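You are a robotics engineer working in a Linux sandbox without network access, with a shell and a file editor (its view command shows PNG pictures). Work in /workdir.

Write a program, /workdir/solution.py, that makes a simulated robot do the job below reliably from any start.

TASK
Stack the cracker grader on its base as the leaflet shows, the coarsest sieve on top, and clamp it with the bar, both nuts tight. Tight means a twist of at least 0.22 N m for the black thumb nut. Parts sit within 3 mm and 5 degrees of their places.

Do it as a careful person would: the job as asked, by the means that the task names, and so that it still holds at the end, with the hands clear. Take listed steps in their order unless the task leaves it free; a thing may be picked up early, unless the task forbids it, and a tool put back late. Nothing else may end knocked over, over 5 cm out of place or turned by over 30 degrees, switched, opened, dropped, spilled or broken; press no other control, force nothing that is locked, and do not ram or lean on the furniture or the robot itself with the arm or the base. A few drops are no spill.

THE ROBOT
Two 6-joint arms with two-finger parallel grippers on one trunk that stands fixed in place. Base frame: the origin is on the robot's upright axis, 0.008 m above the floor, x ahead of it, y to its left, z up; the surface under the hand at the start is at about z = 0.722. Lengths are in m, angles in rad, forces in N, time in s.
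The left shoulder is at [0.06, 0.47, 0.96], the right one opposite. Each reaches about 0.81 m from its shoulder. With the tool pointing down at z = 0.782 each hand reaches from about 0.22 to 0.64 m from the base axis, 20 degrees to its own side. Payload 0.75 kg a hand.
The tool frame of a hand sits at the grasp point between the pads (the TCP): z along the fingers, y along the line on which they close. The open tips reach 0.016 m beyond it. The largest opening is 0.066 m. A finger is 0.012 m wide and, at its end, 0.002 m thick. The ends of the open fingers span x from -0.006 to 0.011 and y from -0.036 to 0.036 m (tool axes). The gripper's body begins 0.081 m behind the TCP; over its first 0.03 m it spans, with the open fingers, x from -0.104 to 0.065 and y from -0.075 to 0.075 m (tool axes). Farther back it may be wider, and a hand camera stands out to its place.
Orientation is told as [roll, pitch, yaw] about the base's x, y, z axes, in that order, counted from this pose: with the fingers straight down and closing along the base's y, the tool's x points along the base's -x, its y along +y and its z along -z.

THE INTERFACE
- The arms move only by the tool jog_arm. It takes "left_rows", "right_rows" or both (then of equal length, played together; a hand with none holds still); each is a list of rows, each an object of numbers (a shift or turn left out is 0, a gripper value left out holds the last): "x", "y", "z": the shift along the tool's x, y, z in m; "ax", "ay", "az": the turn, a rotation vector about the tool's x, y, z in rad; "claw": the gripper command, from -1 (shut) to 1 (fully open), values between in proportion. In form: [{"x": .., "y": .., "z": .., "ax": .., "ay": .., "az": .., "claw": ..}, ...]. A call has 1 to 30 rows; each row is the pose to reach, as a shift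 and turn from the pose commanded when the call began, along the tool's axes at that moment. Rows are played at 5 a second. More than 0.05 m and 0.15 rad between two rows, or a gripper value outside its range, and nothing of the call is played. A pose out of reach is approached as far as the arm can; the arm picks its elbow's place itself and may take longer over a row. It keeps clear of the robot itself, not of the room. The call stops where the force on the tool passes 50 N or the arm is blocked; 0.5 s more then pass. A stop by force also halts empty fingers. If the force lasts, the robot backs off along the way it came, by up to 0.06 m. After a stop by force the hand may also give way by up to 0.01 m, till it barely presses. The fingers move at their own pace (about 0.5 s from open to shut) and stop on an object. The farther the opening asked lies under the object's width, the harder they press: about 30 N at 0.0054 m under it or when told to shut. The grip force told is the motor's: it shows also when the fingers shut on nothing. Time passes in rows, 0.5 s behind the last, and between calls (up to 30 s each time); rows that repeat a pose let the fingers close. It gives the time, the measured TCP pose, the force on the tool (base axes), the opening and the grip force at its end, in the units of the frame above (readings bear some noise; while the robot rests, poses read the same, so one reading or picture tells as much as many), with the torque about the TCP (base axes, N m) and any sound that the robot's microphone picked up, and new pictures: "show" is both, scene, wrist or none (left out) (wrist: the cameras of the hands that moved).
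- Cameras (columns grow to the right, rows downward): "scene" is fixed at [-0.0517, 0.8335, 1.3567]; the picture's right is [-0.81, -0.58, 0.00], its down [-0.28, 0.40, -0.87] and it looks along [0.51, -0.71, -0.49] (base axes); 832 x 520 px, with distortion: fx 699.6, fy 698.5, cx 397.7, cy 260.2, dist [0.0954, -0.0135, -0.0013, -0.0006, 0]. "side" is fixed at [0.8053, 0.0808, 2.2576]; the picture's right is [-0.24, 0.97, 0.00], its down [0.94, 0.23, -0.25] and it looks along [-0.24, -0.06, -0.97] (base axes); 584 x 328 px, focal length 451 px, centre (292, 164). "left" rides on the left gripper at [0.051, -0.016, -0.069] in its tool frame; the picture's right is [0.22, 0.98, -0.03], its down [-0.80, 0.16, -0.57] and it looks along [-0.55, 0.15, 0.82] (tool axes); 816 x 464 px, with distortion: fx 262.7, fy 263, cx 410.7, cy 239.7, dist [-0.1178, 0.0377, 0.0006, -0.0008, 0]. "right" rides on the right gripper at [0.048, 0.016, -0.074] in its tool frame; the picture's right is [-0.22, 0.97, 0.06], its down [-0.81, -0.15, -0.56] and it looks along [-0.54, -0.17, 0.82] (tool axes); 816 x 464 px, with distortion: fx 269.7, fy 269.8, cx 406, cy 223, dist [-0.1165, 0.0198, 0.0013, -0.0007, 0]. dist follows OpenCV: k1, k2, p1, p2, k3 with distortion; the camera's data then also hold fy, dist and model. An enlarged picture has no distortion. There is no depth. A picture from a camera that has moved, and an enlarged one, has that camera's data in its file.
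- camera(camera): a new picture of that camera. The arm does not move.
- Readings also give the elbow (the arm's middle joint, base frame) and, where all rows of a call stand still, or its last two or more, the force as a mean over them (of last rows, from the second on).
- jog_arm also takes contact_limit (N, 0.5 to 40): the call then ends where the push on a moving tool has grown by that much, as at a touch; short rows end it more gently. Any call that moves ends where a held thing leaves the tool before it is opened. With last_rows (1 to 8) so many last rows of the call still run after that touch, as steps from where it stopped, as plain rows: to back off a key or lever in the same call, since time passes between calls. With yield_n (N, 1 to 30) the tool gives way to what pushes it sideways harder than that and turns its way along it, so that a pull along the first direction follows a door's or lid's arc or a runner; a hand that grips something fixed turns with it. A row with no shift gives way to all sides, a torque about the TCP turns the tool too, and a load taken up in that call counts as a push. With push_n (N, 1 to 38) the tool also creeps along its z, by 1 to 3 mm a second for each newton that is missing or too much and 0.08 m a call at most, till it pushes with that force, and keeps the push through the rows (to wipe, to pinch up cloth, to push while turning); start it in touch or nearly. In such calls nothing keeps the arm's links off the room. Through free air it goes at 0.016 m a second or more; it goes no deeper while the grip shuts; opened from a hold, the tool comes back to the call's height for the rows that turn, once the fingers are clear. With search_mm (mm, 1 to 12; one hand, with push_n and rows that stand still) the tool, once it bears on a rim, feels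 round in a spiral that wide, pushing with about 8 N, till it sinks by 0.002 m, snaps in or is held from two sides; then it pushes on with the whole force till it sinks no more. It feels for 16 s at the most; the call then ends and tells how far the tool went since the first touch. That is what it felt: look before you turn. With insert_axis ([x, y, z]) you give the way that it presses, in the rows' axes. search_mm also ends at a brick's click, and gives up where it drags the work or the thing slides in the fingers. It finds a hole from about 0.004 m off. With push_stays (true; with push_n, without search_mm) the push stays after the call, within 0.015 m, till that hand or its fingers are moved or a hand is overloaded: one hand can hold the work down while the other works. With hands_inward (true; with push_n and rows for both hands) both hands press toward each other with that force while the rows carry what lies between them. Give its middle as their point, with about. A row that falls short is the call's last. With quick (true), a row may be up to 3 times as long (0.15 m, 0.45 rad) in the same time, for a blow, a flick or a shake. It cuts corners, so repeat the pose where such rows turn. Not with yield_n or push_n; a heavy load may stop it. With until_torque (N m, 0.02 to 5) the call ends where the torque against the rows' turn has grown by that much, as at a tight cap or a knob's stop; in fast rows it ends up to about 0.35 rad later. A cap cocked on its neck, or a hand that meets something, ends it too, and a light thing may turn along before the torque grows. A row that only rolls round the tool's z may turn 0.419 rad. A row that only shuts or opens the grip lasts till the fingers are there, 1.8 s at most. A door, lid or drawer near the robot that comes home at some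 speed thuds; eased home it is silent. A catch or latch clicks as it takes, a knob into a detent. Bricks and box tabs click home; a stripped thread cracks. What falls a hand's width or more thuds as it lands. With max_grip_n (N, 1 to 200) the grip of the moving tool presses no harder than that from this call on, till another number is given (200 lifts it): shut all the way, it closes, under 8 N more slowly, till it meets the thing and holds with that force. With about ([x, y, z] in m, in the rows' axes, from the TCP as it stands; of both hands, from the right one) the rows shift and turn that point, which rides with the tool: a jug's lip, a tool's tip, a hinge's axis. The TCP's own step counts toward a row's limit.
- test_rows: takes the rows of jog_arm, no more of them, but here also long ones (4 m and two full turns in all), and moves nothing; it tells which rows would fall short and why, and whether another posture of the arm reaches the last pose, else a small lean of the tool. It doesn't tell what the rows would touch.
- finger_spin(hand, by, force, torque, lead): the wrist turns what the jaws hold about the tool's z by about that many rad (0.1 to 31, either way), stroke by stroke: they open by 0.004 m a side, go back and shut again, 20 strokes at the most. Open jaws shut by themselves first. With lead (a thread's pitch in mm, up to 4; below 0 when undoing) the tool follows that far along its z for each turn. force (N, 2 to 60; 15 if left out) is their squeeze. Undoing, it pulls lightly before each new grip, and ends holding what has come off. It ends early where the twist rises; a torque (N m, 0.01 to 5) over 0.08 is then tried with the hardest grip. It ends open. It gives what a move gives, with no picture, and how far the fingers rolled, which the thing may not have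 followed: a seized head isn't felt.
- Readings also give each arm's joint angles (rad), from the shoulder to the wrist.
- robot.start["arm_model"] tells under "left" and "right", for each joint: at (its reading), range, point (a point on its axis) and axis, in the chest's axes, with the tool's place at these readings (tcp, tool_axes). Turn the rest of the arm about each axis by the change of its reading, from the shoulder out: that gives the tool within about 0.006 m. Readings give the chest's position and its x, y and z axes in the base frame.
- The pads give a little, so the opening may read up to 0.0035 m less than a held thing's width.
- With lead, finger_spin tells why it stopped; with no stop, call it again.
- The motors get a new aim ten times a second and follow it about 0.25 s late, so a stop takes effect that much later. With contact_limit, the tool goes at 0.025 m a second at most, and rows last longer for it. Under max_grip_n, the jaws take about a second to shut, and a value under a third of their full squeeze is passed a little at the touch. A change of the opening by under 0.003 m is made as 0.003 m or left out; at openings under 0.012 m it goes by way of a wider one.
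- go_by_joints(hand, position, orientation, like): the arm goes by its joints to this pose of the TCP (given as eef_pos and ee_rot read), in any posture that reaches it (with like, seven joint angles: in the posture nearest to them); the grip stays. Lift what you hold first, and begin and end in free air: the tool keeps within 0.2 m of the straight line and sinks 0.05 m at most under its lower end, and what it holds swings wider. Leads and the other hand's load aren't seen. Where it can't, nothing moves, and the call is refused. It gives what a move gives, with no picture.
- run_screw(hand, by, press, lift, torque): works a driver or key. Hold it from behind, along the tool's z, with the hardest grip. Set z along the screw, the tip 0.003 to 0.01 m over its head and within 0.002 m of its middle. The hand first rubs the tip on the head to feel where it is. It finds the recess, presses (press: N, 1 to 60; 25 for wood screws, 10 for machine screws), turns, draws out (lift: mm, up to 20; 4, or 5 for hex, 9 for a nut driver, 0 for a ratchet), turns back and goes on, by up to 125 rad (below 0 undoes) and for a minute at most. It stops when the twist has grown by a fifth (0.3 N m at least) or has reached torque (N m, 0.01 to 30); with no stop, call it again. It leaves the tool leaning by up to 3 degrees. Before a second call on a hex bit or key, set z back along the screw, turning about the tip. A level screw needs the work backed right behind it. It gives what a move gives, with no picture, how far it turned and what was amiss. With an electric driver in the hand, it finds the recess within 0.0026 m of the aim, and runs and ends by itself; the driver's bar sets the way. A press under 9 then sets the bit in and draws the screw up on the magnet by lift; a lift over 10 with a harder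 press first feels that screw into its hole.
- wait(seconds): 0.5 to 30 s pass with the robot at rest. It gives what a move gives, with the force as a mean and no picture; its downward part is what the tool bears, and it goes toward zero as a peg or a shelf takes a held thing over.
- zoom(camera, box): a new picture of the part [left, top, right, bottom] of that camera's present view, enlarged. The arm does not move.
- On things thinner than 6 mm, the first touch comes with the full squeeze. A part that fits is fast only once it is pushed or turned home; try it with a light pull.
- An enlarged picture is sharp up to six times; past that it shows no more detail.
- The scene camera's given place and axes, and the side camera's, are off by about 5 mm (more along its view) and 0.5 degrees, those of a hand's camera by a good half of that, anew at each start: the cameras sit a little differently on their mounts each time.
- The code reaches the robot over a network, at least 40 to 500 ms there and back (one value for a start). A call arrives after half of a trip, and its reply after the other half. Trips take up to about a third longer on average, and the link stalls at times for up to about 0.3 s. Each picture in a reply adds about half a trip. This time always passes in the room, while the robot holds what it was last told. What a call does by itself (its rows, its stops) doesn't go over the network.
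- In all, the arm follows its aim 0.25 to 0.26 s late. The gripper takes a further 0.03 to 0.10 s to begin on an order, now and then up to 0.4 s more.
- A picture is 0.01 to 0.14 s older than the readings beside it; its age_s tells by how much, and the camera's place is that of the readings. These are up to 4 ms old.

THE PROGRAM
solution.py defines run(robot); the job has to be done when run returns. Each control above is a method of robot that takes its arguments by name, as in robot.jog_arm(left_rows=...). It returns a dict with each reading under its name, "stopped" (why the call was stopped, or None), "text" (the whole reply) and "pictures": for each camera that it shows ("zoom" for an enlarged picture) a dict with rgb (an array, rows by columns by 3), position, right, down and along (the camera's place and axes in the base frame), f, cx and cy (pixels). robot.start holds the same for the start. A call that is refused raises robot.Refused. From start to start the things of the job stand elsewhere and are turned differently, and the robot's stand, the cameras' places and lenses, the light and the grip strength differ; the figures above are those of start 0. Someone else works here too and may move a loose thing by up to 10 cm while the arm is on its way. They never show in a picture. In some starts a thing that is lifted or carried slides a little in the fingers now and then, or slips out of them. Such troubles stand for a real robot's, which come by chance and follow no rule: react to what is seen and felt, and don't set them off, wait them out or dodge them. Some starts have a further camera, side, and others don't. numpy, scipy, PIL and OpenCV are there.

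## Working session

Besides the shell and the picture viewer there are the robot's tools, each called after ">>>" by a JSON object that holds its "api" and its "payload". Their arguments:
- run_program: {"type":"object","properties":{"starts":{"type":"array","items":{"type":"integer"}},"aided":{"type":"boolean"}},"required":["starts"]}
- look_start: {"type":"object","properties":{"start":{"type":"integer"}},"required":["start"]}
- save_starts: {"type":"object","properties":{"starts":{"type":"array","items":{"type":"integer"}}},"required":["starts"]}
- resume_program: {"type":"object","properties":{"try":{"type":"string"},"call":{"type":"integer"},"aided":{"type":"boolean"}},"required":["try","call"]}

Start 0 reads:
time: 0.0
left_eef_pos: [0.2857, 0.0486, 1.048]
left_ee_rot: [0.014, 0.009, -0.002]
left_force: [0.3, 0.2, -0.1]
left_torque: [0.05, -0.02, 0.03]
left_grip_width: 0.066
left_gripper_force: 0.0
left_joint angles: [1.079, 0.452, 0.0, 0.972, 0.002, 1.733, 1.077]
left_elbow: [0.147, 0.3069, 1.2039]
right_eef_pos: [0.3113, -0.1689, 1.0725]
right_ee_rot: [-0.007, 0.007, 0.0]
right_force: [0.2, 0.7, 0.2]
right_torque: [0.01, 0.05, 0.01]
right_grip_width: 0.066
right_gripper_force: 0.0
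right_joint angles: [0.874, 0.119, 0.0, 1.381, 0.0, 1.653, 0.873]
right_elbow: [0.121, -0.3971, 1.2511]
chest position: [-0.0001, -0.0, 0.9602]
chest axes: [[1.0, 0.0, 0.0], [0.0, 1.0, 0.0], [0.0, 0.0, 1.0]]
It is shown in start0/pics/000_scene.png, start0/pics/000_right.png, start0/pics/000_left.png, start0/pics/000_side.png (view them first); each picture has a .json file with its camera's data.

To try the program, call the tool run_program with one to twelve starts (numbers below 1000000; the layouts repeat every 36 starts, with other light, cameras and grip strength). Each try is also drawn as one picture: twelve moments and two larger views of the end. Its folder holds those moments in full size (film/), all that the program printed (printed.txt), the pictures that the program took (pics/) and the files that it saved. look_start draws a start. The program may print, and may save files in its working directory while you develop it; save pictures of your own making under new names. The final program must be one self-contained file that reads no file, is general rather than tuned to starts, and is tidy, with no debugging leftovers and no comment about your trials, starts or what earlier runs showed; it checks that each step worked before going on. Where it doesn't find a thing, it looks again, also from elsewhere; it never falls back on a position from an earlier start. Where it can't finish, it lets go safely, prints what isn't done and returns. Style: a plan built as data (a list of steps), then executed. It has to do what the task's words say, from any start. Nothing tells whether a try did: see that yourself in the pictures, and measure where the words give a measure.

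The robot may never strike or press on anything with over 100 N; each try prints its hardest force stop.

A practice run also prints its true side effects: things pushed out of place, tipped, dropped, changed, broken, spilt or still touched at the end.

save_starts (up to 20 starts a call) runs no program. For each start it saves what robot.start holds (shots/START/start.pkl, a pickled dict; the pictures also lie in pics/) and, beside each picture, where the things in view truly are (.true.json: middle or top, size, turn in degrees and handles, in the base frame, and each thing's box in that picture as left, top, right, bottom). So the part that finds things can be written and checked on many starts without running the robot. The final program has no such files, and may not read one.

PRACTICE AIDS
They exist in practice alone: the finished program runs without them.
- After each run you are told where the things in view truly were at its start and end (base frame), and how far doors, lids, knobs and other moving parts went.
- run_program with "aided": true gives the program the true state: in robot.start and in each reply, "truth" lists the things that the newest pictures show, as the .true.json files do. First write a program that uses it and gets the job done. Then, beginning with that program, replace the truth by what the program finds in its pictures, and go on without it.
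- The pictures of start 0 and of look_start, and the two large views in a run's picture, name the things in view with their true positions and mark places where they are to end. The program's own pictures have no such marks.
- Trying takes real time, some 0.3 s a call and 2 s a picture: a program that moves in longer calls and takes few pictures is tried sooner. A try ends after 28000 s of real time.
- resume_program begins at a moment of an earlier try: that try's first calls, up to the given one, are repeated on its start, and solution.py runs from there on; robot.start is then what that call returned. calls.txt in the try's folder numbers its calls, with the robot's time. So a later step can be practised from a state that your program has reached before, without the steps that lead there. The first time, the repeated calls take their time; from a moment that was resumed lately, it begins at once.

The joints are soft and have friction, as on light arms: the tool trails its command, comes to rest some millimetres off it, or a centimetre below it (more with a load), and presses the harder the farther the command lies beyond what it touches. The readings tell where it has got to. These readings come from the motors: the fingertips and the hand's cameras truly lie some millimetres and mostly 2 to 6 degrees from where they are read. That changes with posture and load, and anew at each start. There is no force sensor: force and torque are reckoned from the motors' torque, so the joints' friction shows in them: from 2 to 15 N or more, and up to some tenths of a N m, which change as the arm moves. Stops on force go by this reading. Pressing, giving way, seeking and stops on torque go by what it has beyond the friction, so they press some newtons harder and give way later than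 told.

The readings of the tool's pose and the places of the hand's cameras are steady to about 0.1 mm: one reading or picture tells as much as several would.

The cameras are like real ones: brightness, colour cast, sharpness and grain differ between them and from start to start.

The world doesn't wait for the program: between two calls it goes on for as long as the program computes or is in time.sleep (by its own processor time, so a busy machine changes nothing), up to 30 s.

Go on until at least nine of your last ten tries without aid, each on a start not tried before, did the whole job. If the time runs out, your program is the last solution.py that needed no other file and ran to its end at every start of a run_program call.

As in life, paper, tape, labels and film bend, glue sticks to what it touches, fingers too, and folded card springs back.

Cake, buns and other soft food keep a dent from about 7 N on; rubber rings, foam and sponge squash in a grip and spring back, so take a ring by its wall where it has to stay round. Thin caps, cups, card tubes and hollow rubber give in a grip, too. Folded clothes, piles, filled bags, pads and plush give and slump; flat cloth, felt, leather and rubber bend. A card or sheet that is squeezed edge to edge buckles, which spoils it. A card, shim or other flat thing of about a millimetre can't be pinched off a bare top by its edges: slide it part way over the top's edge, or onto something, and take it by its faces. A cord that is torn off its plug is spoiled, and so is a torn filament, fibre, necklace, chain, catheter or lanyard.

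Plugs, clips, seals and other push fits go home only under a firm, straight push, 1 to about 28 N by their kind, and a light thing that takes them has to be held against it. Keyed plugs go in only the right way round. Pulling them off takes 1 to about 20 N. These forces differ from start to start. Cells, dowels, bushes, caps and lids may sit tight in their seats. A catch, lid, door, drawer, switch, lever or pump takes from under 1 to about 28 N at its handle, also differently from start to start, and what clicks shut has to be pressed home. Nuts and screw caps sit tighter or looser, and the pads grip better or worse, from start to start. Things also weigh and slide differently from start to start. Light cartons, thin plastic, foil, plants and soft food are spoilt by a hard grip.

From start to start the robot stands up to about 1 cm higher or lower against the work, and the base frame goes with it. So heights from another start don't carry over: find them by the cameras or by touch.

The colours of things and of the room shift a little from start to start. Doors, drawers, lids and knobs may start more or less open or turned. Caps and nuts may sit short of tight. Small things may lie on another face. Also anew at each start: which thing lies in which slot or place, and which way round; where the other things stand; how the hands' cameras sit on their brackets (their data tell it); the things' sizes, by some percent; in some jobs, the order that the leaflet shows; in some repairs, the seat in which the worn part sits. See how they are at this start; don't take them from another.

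```bash
cd /workdir; ls -laR . | head -50; for f in start0/pics/*.json; do echo $f; cat $f; echo; done; nproc; free -g; python3 -c "import cv2, numpy, scipy, sys; print(cv2.__version__, numpy.__version__, scipy.__version__, sys.version)"; pip list 2>/dev/null
```

```text
.:
total 16
drwxr-xr-x  4 agent agent 4096 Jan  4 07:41 .
drwxr-xr-x 22 root  root  4096 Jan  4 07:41 ..
drwxr-xr-x  2 agent agent 4096 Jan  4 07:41 pics
drwxr-xr-x  3 agent agent 4096 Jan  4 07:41 start0

./pics:
total 8
drwxr-xr-x 2 agent agent 4096 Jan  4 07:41 .
drwxr-xr-x 4 agent agent 4096 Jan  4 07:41 ..

./start0:
total 12
drwxr-xr-x 3 agent agent 4096 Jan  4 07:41 .
drwxr-xr-x 4 agent agent 4096 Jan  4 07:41 ..
drwxr-xr-x 2 agent agent 4096 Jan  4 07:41 pics

./start0/pics:
total 1896
drwxr-xr-x 2 agent agent   4096 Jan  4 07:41 .
drwxr-xr-x 3 agent agent   4096 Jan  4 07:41 ..
-rw-r--r-- 1 agent agent    275 Jan  1  1970 000_left.json
-rw-r--r-- 1 agent agent 545455 Jan  1  1970 000_left.png
-rw-r--r-- 1 agent agent    279 Jan  1  1970 000_right.json
-rw-r--r-- 1 agent agent 528129 Jan  1  1970 000_right.png
-rw-r--r-- 1 agent agent    279 Jan  1  1970 000_scene.json
-rw-r--r-- 1 agent agent 534282 Jan  1  1970 000_scene.png
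-rw-r--r-- 1 agent agent    194 Jan  1  1970 000_side.json
-rw-r--r-- 1 agent agent 301025 Jan  1  1970 000_side.png
start0/pics/000_left.json
{"position": [0.2344, 0.0319, 1.117], "right": [-0.2186, 0.9748, 0.0429], "down": [0.809, 0.1564, 0.5667], "along": [0.5457, 0.1586, -0.8228], "f": 262.7, "cx": 410.7, "cy": 239.7, "fy": 263.0, "dist": [-0.1178, 0.0377, 0.0006, -0.0008, 0], "model": "radial", "age_s": 0.042}
start0/pics/000_right.json
{"position": [0.2658, -0.1515, 1.1461], "right": [0.2168, 0.9741, -0.0641], "down": [0.8157, -0.1448, 0.5601], "along": [0.5363, -0.1737, -0.826], "f": 269.7, "cx": 406.0, "cy": 223.0, "fy": 269.8, "dist": [-0.1165, 0.0198, 0.0013, -0.0007, 0], "model": "radial", "age_s": 0.043}
start0/pics/000_scene.json
{"position": [-0.0517, 0.8335, 1.3567], "right": [-0.8139, -0.5811, 0.0], "down": [-0.2842, 0.398, -0.8723], "along": [0.5068, -0.7099, -0.4891], "f": 699.6, "cx": 397.7, "cy": 260.2, "fy": 698.5, "dist": [0.0954, -0.0135, -0.0013, -0.0006, 0], "model": "radial", "age_s": 0.065}
start0/pics/000_side.json
{"position": [0.8053, 0.0808, 2.2576], "right": [-0.2385, 0.9711, 0.0], "down": [0.94, 0.2309, -0.2514], "along": [-0.2441, -0.06, -0.9679], "f": 450.6, "cx": 292.0, "cy": 164.0, "age_s": 0.083}
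2
               total        used        free      shared  buff/cache   available
Mem:               3           0           3           0           0           3
Swap:              0           0           0
4.12.0 2.3.5 1.16.1 3.13.15 (main, Aug  5 2026, 12:25:43) [GCC 15.3.0]
```

View /workdir/start0/pics/000_scene.png

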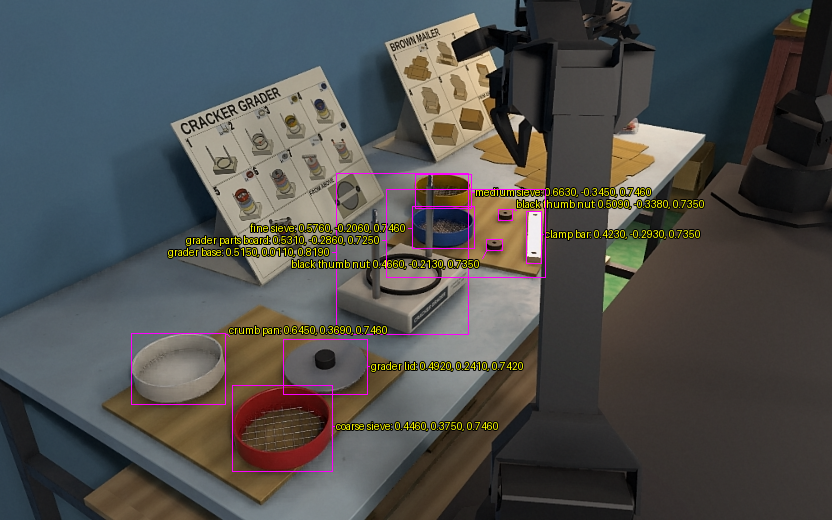

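View /workdir/start0/pics/000_right.png

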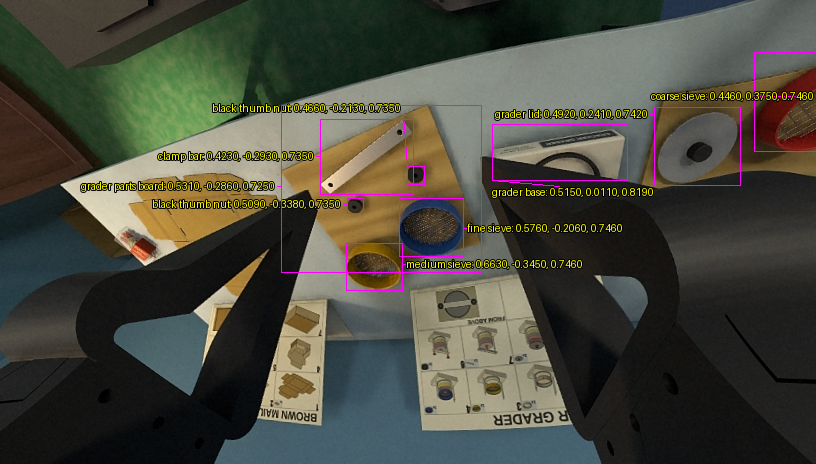

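View /workdir/start0/pics/000_left.png

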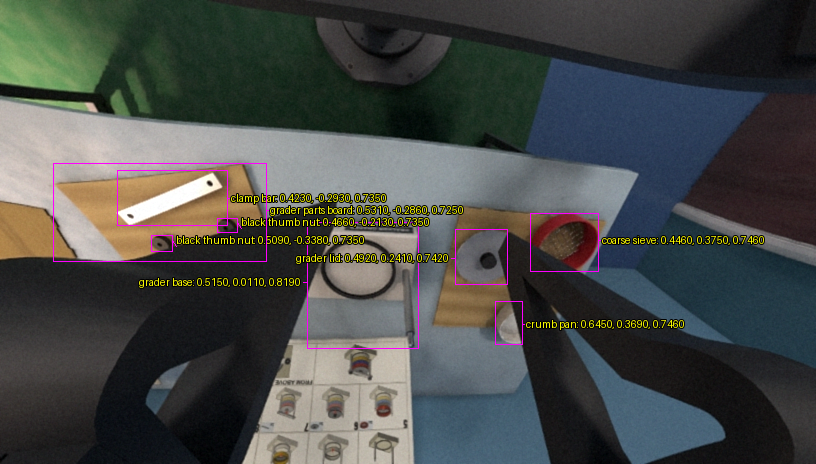

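View /workdir/start0/pics/000_side.png

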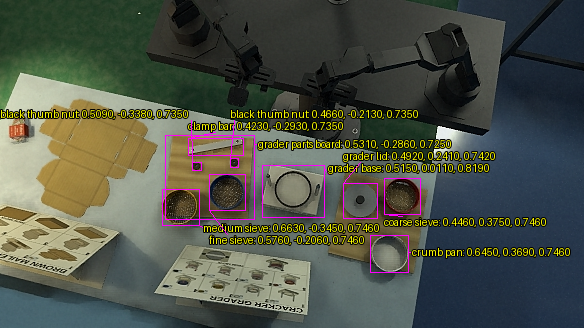

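>>> {"api": "save_starts", "payload": {"starts": [0,1,2,3,4,5,6,7,8,9,10,11,12,13,14,15,16,17]}}

```text
shots/0: start.pkl, pics/000_scene.true.json, pics/000_right.true.json, pics/000_left.true.json, pics/000_side.true.json
shots/1: start.pkl, pics/000_scene.true.json, pics/000_right.true.json, pics/000_left.true.json, pics/000_side.true.json
shots/2: start.pkl, pics/000_scene.true.json, pics/000_right.true.json, pics/000_left.true.json, pics/000_side.true.json
shots/3: start.pkl, pics/000_scene.true.json, pics/000_right.true.json, pics/000_left.true.json, pics/000_side.true.json
shots/4: start.pkl, pics/000_scene.true.json, pics/000_right.true.json, pics/000_left.true.json, pics/000_side.true.json
shots/5: start.pkl, pics/000_scene.true.json, pics/000_right.true.json, pics/000_left.true.json, pics/000_side.true.json
shots/6: start.pkl, pics/000_scene.true.json, pics/000_right.true.json, pics/000_left.true.json, pics/000_side.true.json
shots/7: start.pkl, pics/000_scene.true.json, pics/000_right.true.json, pics/000_left.true.json, pics/000_side.true.json
shots/8: start.pkl, pics/000_scene.true.json, pics/000_right.true.json, pics/000_left.true.json, pics/000_side.true.json
shots/9: start.pkl, pics/000_scene.true.json, pics/000_right.true.json, pics/000_left.true.json, pics/000_side.true.json
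shots/10: start.pkl, pics/000_scene.true.json, pics/000_right.true.json, pics/000_left.true.json, pics/000_side.true.json
shots/11: start.pkl, pics/000_scene.true.json, pics/000_right.true.json, pics/000_left.true.json, pics/000_side.true.json
shots/12: start.pkl, pics/000_scene.true.json, pics/000_right.true.json, pics/000_left.true.json, pics/000_side.true.json
shots/13: start.pkl, pics/000_scene.true.json, pics/000_right.true.json, pics/000_left.true.json, pics/000_side.true.json
shots/14: start.pkl, pics/000_scene.true.json, pics/000_right.true.json, pics/000_left.true.json, pics/000_side.true.json
shots/15: start.pkl, pics/000_scene.true.json, pics/000_right.true.json, pics/000_left.true.json, pics/000_side.true.json
shots/16: start.pkl, pics/000_scene.true.json, pics/000_right.true.json, pics/000_left.true.json, pics/000_side.true.json
shots/17: start.pkl, pics/000_scene.true.json, pics/000_right.true.json, pics/000_left.true.json, pics/000_side.true.json
```

>>> {"api": "save_starts", "payload": {"starts": [18,19,20,21,22,23,24,25,26,27,28,29,30,31,32,33,34,35]}}

```text
shots/18: start.pkl, pics/000_scene.true.json, pics/000_right.true.json, pics/000_left.true.json, pics/000_side.true.json
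shots/19: start.pkl, pics/000_scene.true.json, pics/000_right.true.json, pics/000_left.true.json, pics/000_side.true.json
shots/20: start.pkl, pics/000_scene.true.json, pics/000_right.true.json, pics/000_left.true.json, pics/000_side.true.json
shots/21: start.pkl, pics/000_scene.true.json, pics/000_right.true.json, pics/000_left.true.json, pics/000_side.true.json
shots/22: start.pkl, pics/000_scene.true.json, pics/000_right.true.json, pics/000_left.true.json, pics/000_side.true.json
shots/23: start.pkl, pics/000_scene.true.json, pics/000_right.true.json, pics/000_left.true.json, pics/000_side.true.json
shots/24: start.pkl, pics/000_scene.true.json, pics/000_right.true.json, pics/000_left.true.json, pics/000_side.true.json
shots/25: start.pkl, pics/000_scene.true.json, pics/000_right.true.json, pics/000_left.true.json, pics/000_side.true.json
shots/26: start.pkl, pics/000_scene.true.json, pics/000_right.true.json, pics/000_left.true.json, pics/000_side.true.json
shots/27: start.pkl, pics/000_scene.true.json, pics/000_right.true.json, pics/000_left.true.json, pics/000_side.true.json
shots/28: start.pkl, pics/000_scene.true.json, pics/000_right.true.json, pics/000_left.true.json, pics/000_side.true.json
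shots/29: start.pkl, pics/000_scene.true.json, pics/000_right.true.json, pics/000_left.true.json, pics/000_side.true.json
shots/30: start.pkl, pics/000_scene.true.json, pics/000_right.true.json, pics/000_left.true.json, pics/000_side.true.json
shots/31: start.pkl, pics/000_scene.true.json, pics/000_right.true.json, pics/000_left.true.json, pics/000_side.true.json
shots/32: start.pkl, pics/000_scene.true.json, pics/000_right.true.json, pics/000_left.true.json, pics/000_side.true.json
shots/33: start.pkl, pics/000_scene.true.json, pics/000_right.true.json, pics/000_left.true.json, pics/000_side.true.json
shots/34: start.pkl, pics/000_scene.true.json, pics/000_right.true.json, pics/000_left.true.json, pics/000_side.true.json
shots/35: start.pkl, pics/000_scene.true.json, pics/000_right.true.json, pics/000_left.true.json, pics/000_side.true.json
```

```bash
cd /workdir; ls -R shots/0; cat shots/0/pics/000_side.true.json; python3 -c "
import pickle
d=pickle.load(open('shots/0/start.pkl','rb'))
for k,v in d.items():
    if k=='pictures':
        for c,p in v.items(): print(c,{a:(b if a!='rgb' else b.shape) for a,b in p.items()})
    else: print(k,':',v)
"
```

```text
shots/0:
pics
start.pkl

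shots/0/pics:
000_left.json
000_left.png
000_left.true.json
000_right.json
000_right.png
000_right.true.json
000_scene.json
000_scene.png
000_scene.true.json
000_side.json
000_side.png
000_side.true.json
{"time_s": 0.0, "things": [{"name": "grader base", "centre": [0.515, 0.011, 0.819], "size": [0.189, 0.142, 0.195], "yaw": -88.0, "tilt": 0, "foot_top_z": [0.721, 0.917], "box": [262, 165, 324, 217]}, {"name": "crumb pan", "centre": [0.645, 0.369, 0.746], "size": [0.118, 0.118, 0.033], "yaw": 26.0, "tilt": 0, "foot_top_z": [0.729, 0.762], "box": [370, 235, 408, 272]}, {"name": "medium sieve", "centre": [0.663, -0.345, 0.746], "size": [0.118, 0.118, 0.033], "yaw": -64.0, "tilt": 0, "foot_top_z": [0.729, 0.762], "box": [162, 189, 199, 225]}, {"name": "fine sieve", "centre": [0.576, -0.206, 0.746], "size": [0.118, 0.118, 0.033], "yaw": 24.0, "tilt": 0, "foot_top_z": [0.729, 0.762], "box": [209, 174, 245, 210]}, {"name": "coarse sieve", "centre": [0.446, 0.375, 0.746], "size": [0.118, 0.118, 0.033], "yaw": -43.0, "tilt": 0, "foot_top_z": [0.729, 0.762], "box": [384, 178, 420, 214]}, {"name": "grader lid", "centre": [0.492, 0.241, 0.742], "size": [0.118, 0.118, 0.025], "yaw": 132.0, "tilt": 0, "foot_top_z": [0.729, 0.754], "box": [343, 183, 377, 218]}, {"name": "clamp bar", "centre": [0.423, -0.293, 0.735], "size": [0.189, 0.025, 0.011], "yaw": 115.0, "tilt": 0, "foot_top_z": [0.729, 0.741], "box": [188, 138, 243, 155]}, {"name": "black thumb nut", "centre": [0.466, -0.213, 0.735], "size": [0.028, 0.028, 0.012], "yaw": 38.0, "tilt": 0, "foot_top_z": [0.729, 0.742], "box": [230, 158, 238, 167]}, {"name": "black thumb nut", "centre": [0.509, -0.338, 0.735], "size": [0.028, 0.028, 0.012], "yaw": -80.0, "tilt": 0, "foot_top_z": [0.729, 0.742], "box": [192, 162, 201, 170]}, {"name":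 "grader parts board", "centre": [0.531, -0.286, 0.725], "size": [0.29, 0.29, 0.008], "yaw": -79.0, "tilt": 0, "foot_top_z": [0.721, 0.729], "box": [165, 135, 254, 219]}]}stopped : None
text : time: 0.0
left_eef_pos: [0.2857, 0.0486, 1.048]
left_ee_rot: [0.014, 0.009, -0.002]
left_force: [0.3, 0.2, -0.1]
left_torque: [0.05, -0.02, 0.03]
left_grip_width: 0.066
left_gripper_force: 0.0
left_joint angles: [1.079, 0.452, 0.0, 0.972, 0.002, 1.733, 1.077]
left_elbow: [0.147, 0.3069, 1.2039]
right_eef_pos: [0.3113, -0.1689, 1.0725]
right_ee_rot: [-0.007, 0.007, 0.0]
right_force: [0.2, 0.7, 0.2]
right_torque: [0.01, 0.05, 0.01]
right_grip_width: 0.066
right_gripper_force: 0.0
right_joint angles: [0.874, 0.119, 0.0, 1.381, 0.0, 1.653, 0.873]
right_elbow: [0.121, -0.3971, 1.2511]
chest position: [-0.0001, -0.0, 0.9602]
chest axes: [[1.0, 0.0, 0.0], [0.0, 1.0, 0.0], [0.0, 0.0, 1.0]]
time : 0.0
left_eef_pos : [0.2857, 0.0486, 1.048]
left_ee_rot : [0.014, 0.009, -0.002]
left_force : [0.3, 0.2, -0.1]
left_torque : [0.05, -0.02, 0.03]
left_grip_width : 0.066
left_gripper_force : 0.0
left_joint angles : [1.079, 0.452, 0.0, 0.972, 0.002, 1.733, 1.077]
left_elbow : [0.147, 0.3069, 1.2039]
right_eef_pos : [0.3113, -0.1689, 1.0725]
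right_ee_rot : [-0.007, 0.007, 0.0]
right_force : [0.2, 0.7, 0.2]
right_torque : [0.01, 0.05, 0.01]
right_grip_width : 0.066
right_gripper_force : 0.0
right_joint angles : [0.874, 0.119, 0.0, 1.381, 0.0, 1.653, 0.873]
right_elbow : [0.121, -0.3971, 1.2511]
chest position : [-0.0001, -0.0, 0.9602]
chest axes : [[1.0, 0.0, 0.0], [0.0, 1.0, 0.0], [0.0, 0.0, 1.0]]
scene {'position': array([-0.0517,  0.8335,  1.3567]), 'right': array([-0.8139, -0.5811,  0.    ]), 'down': array([-0.2842,  0.398 , -0.8723]), 'along': array([ 0.5068, -0.7099, -0.4891]), 'f': 699.6, 'cx': 397.7, 'cy': 260.2, 'fy': 698.5, 'dist': array([ 0.0954, -0.0135, -0.0013, -0.0006,  0.    ]), 'model': 'radial', 'age_s': 0.065, 'rgb': (520, 832, 3)}
right {'position': array([ 0.2658, -0.1515,  1.1461]), 'right': array([ 0.2168,  0.9741, -0.0641]), 'down': array([ 0.8157, -0.1448,  0.5601]), 'along': array([ 0.5363, -0.1737, -0.826 ]), 'f': 269.7, 'cx': 406.0, 'cy': 223.0, 'fy': 269.8, 'dist': array([-0.1165,  0.0198,  0.0013, -0.0007,  0.    ]), 'model': 'radial', 'age_s': 0.043, 'rgb': (464, 816, 3)}
left {'position': array([0.2344, 0.0319, 1.117 ]), 'right': array([-0.2186,  0.9748,  0.0429]), 'down': array([0.809 , 0.1564, 0.5667]), 'along': array([ 0.5457,  0.1586, -0.8228]), 'f': 262.7, 'cx': 410.7, 'cy': 239.7, 'fy': 263.0, 'dist': array([-0.1178,  0.0377,  0.0006, -0.0008,  0.    ]), 'model': 'radial', 'age_s': 0.042, 'rgb': (464, 816, 3)}
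side {'position': array([0.8053, 0.0808, 2.2576]), 'right': array([-0.2385,  0.9711,  0.    ]), 'down': array([ 0.94  ,  0.2309, -0.2514]), 'along': array([-0.2441, -0.06  , -0.9679]), 'f': 450.6, 'cx': 292.0, 'cy': 164.0, 'age_s': 0.083, 'rgb': (328, 584, 3)}
arm_model : {'left': {'at': [1.07861, 0.45187, 0.0, 0.97285, 0.00192, 1.73311, 1.07687], 'range': [[-3.05433, 3.05433], [-1.81514, 1.22173], [0.0, 0.0], [0.03491, 3.10669], [-3.05433, 3.05433], [-1.8326, 2.19911], [-3.05433, 3.05433]], 'point': [[0.06, 0.47, -0.0481], [0.06, 0.47, 0.0], [0.06, 0.47, 0.0], [0.1472, 0.3074, 0.2439], [0.2407, 0.133, 0.273], [0.2875, 0.0458, 0.2876], [0.2865, 0.0472, 0.1829]], 'axis': [[0.0, 0.0, -1.0], [0.8813, 0.4726, 0.0], [0.0, 0.0, 0.0], [0.8813, 0.4726, 0.0], [-0.4676, 0.8719, -0.1457], [0.8814, 0.4723, -0.0019], [0.0094, -0.0133, 0.9999]], 'slides': [False, False, False, False, False, False, False], 'tcp': [0.2857, 0.0484, 0.0879], 'tool_axes': [[-1.0, 0.0012, 0.0086], [0.0013, 0.9999, 0.0133], [-0.0086, 0.0133, -0.9999]]}, 'right': {'at': [0.87476, 0.11938, 0.0, 1.37986, 0.00052, 1.65283, 0.87354], 'range': [[-3.05433, 3.05433], [-1.81514, 1.22173], [0.0, 0.0], [0.03491, 3.10669], [-3.05433, 3.05433], [-1.8326, 2.19911], [-3.05433, 3.05433]], 'point': [[0.06, -0.47, -0.048], [0.06, -0.47, 0.0], [0.06, -0.47, 0.0], [0.1208, -0.3972, 0.2908], [0.2487, -0.2441, 0.3051], [0.3127, -0.1676, 0.3122], [0.3119, -0.1684, 0.2075]], 'axis': [[0.0, 0.0, 1.0], [-0.7674, 0.6412, 0.0], [0.0, 0.0, 0.0], [-0.7674, 0.6412, 0.0], [0.6395, 0.7654, 0.0715], [-0.7674, 0.6411, 0.0005], [-0.0072, -0.0078, -0.9999]], 'slides': [False, False, False, False, False, False, False], 'tcp': [0.3113, -0.1691, 0.1125], 'tool_axes': [[-1.0, -0.0005, 0.0064], [-0.0005, 1.0, -0.0077], [-0.0064, -0.0078, -1.0]]}}
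```

```bash
cd /workdir; mkdir -p dev; cat > dev/tab.py <<'E'
import json,glob,pickle
for s in range(36):
    T={}
    for c in ['side','scene','left','right']:
        try: d=json.load(open(f'shots/{s}/pics/000_{c}.true.json'))
        except: continue
        for t in d['things']:
            T[(t['name'],tuple(t['centre']))]=t
    st=pickle.load(open(f'shots/{s}/start.pkl','rb'))
    print('==',s,list(st['pictures']),st['left_eef_pos'],st['right_eef_pos'],st['pictures']['scene']['position'],st['pictures'].get('side',{}).get('position'), [st['pictures'][c]['rgb'].shape for c in st['pictures']])
    if s<10:
      for k in sorted(T):
        t=T[k]; print('   ',t['name'],t['centre'],t['size'],t['yaw'],t['tilt'],t['foot_top_z'])
E
python3 dev/tab.py
```

```text
== 0 ['scene', 'right', 'left', 'side'] [0.2857, 0.0486, 1.048] [0.3113, -0.1689, 1.0725] [-0.0517  0.8335  1.3567] [0.8053 0.0808 2.2576] [(520, 832, 3), (464, 816, 3), (464, 816, 3), (328, 584, 3)]
    black thumb nut [0.466, -0.213, 0.735] [0.028, 0.028, 0.012] 38.0 0 [0.729, 0.742]
    black thumb nut [0.509, -0.338, 0.735] [0.028, 0.028, 0.012] -80.0 0 [0.729, 0.742]
    clamp bar [0.423, -0.293, 0.735] [0.189, 0.025, 0.011] 115.0 0 [0.729, 0.741]
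    coarse sieve [0.446, 0.375, 0.746] [0.118, 0.118, 0.033] -43.0 0 [0.729, 0.762]
    crumb pan [0.645, 0.369, 0.746] [0.118, 0.118, 0.033] 26.0 0 [0.729, 0.762]
    fine sieve [0.576, -0.206, 0.746] [0.118, 0.118, 0.033] 24.0 0 [0.729, 0.762]
    grader base [0.515, 0.011, 0.819] [0.189, 0.142, 0.195] -88.0 0 [0.721, 0.917]
    grader lid [0.492, 0.241, 0.742] [0.118, 0.118, 0.025] 132.0 0 [0.729, 0.754]
    grader parts board [0.531, -0.286, 0.725] [0.29, 0.29, 0.008] -79.0 0 [0.721, 0.729]
    medium sieve [0.663, -0.345, 0.746] [0.118, 0.118, 0.033] -64.0 0 [0.729, 0.762]
== 1 ['scene', 'right', 'left', 'side'] [0.3444, 0.0818, 1.0043] [0.3963, -0.2305, 0.9926] [-0.1184  1.3245  1.2574] [0.8345 0.6269 1.7999] [(520, 832, 3), (464, 816, 3), (464, 816, 3), (328, 584, 3)]
    black thumb nut [0.44, -0.222, 0.749] [0.032, 0.032, 0.014] 175.0 0 [0.742, 0.756]
    black thumb nut [0.499, -0.208, 0.749] [0.032, 0.032, 0.014] 95.0 0 [0.742, 0.756]Traceback (most recent call last):
  File "/workdir/dev/tab.py", line 13, in <module>
    t=T[k]; print('   ',t['name'],t['centre'],t['size'],t['yaw'],t['tilt'],t['foot_top_z'])
                                              ~^^^^^^^^
KeyError: 'size'
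```

```bash
cd /workdir; cat > dev/mont.py <<'E'
import sys,cv2,numpy as np
def mont(files,out,cols=3,w=None,labels=None):
    ims=[cv2.imread(f) if isinstance(f,str) else f for f in files]
    ims=[i if i is not None else np.zeros((100,100,3),np.uint8) for i in ims]
    w=w or ims[0].shape[1]
    h=int(ims[0].shape[0]*w/ims[0].shape[1])
    ims=[cv2.resize(i,(w,h),interpolation=cv2.INTER_AREA if i.shape[1]>w else cv2.INTER_CUBIC) for i in ims]
    for k,i in enumerate(ims):
        l=labels[k] if labels else (files[k] if isinstance(files[k],str) else str(k))
        cv2.putText(i,str(l)[-40:],(4,14),0,0.45,(0,255,255),1)
    while len(ims)%cols: ims.append(np.zeros_like(ims[0]))
    cv2.imwrite(out,np.vstack([np.hstack(ims[r:r+cols]) for r in range(0,len(ims),cols)]))
if __name__=='__main__':
    mont(sys.argv[4:],sys.argv[1],int(sys.argv[2]),int(sys.argv[3]))
E
python3 dev/mont.py dev/m1.png 3 600 shots/{1,2,3,4,5,6,7,8,9}/pics/000_scene.png; python3 dev/mont.py dev/m2.png 3 584 shots/{1,2,3,4,5,6,7,8,9,10,11,12}/pics/000_side.png
```

```text
(no output)
```

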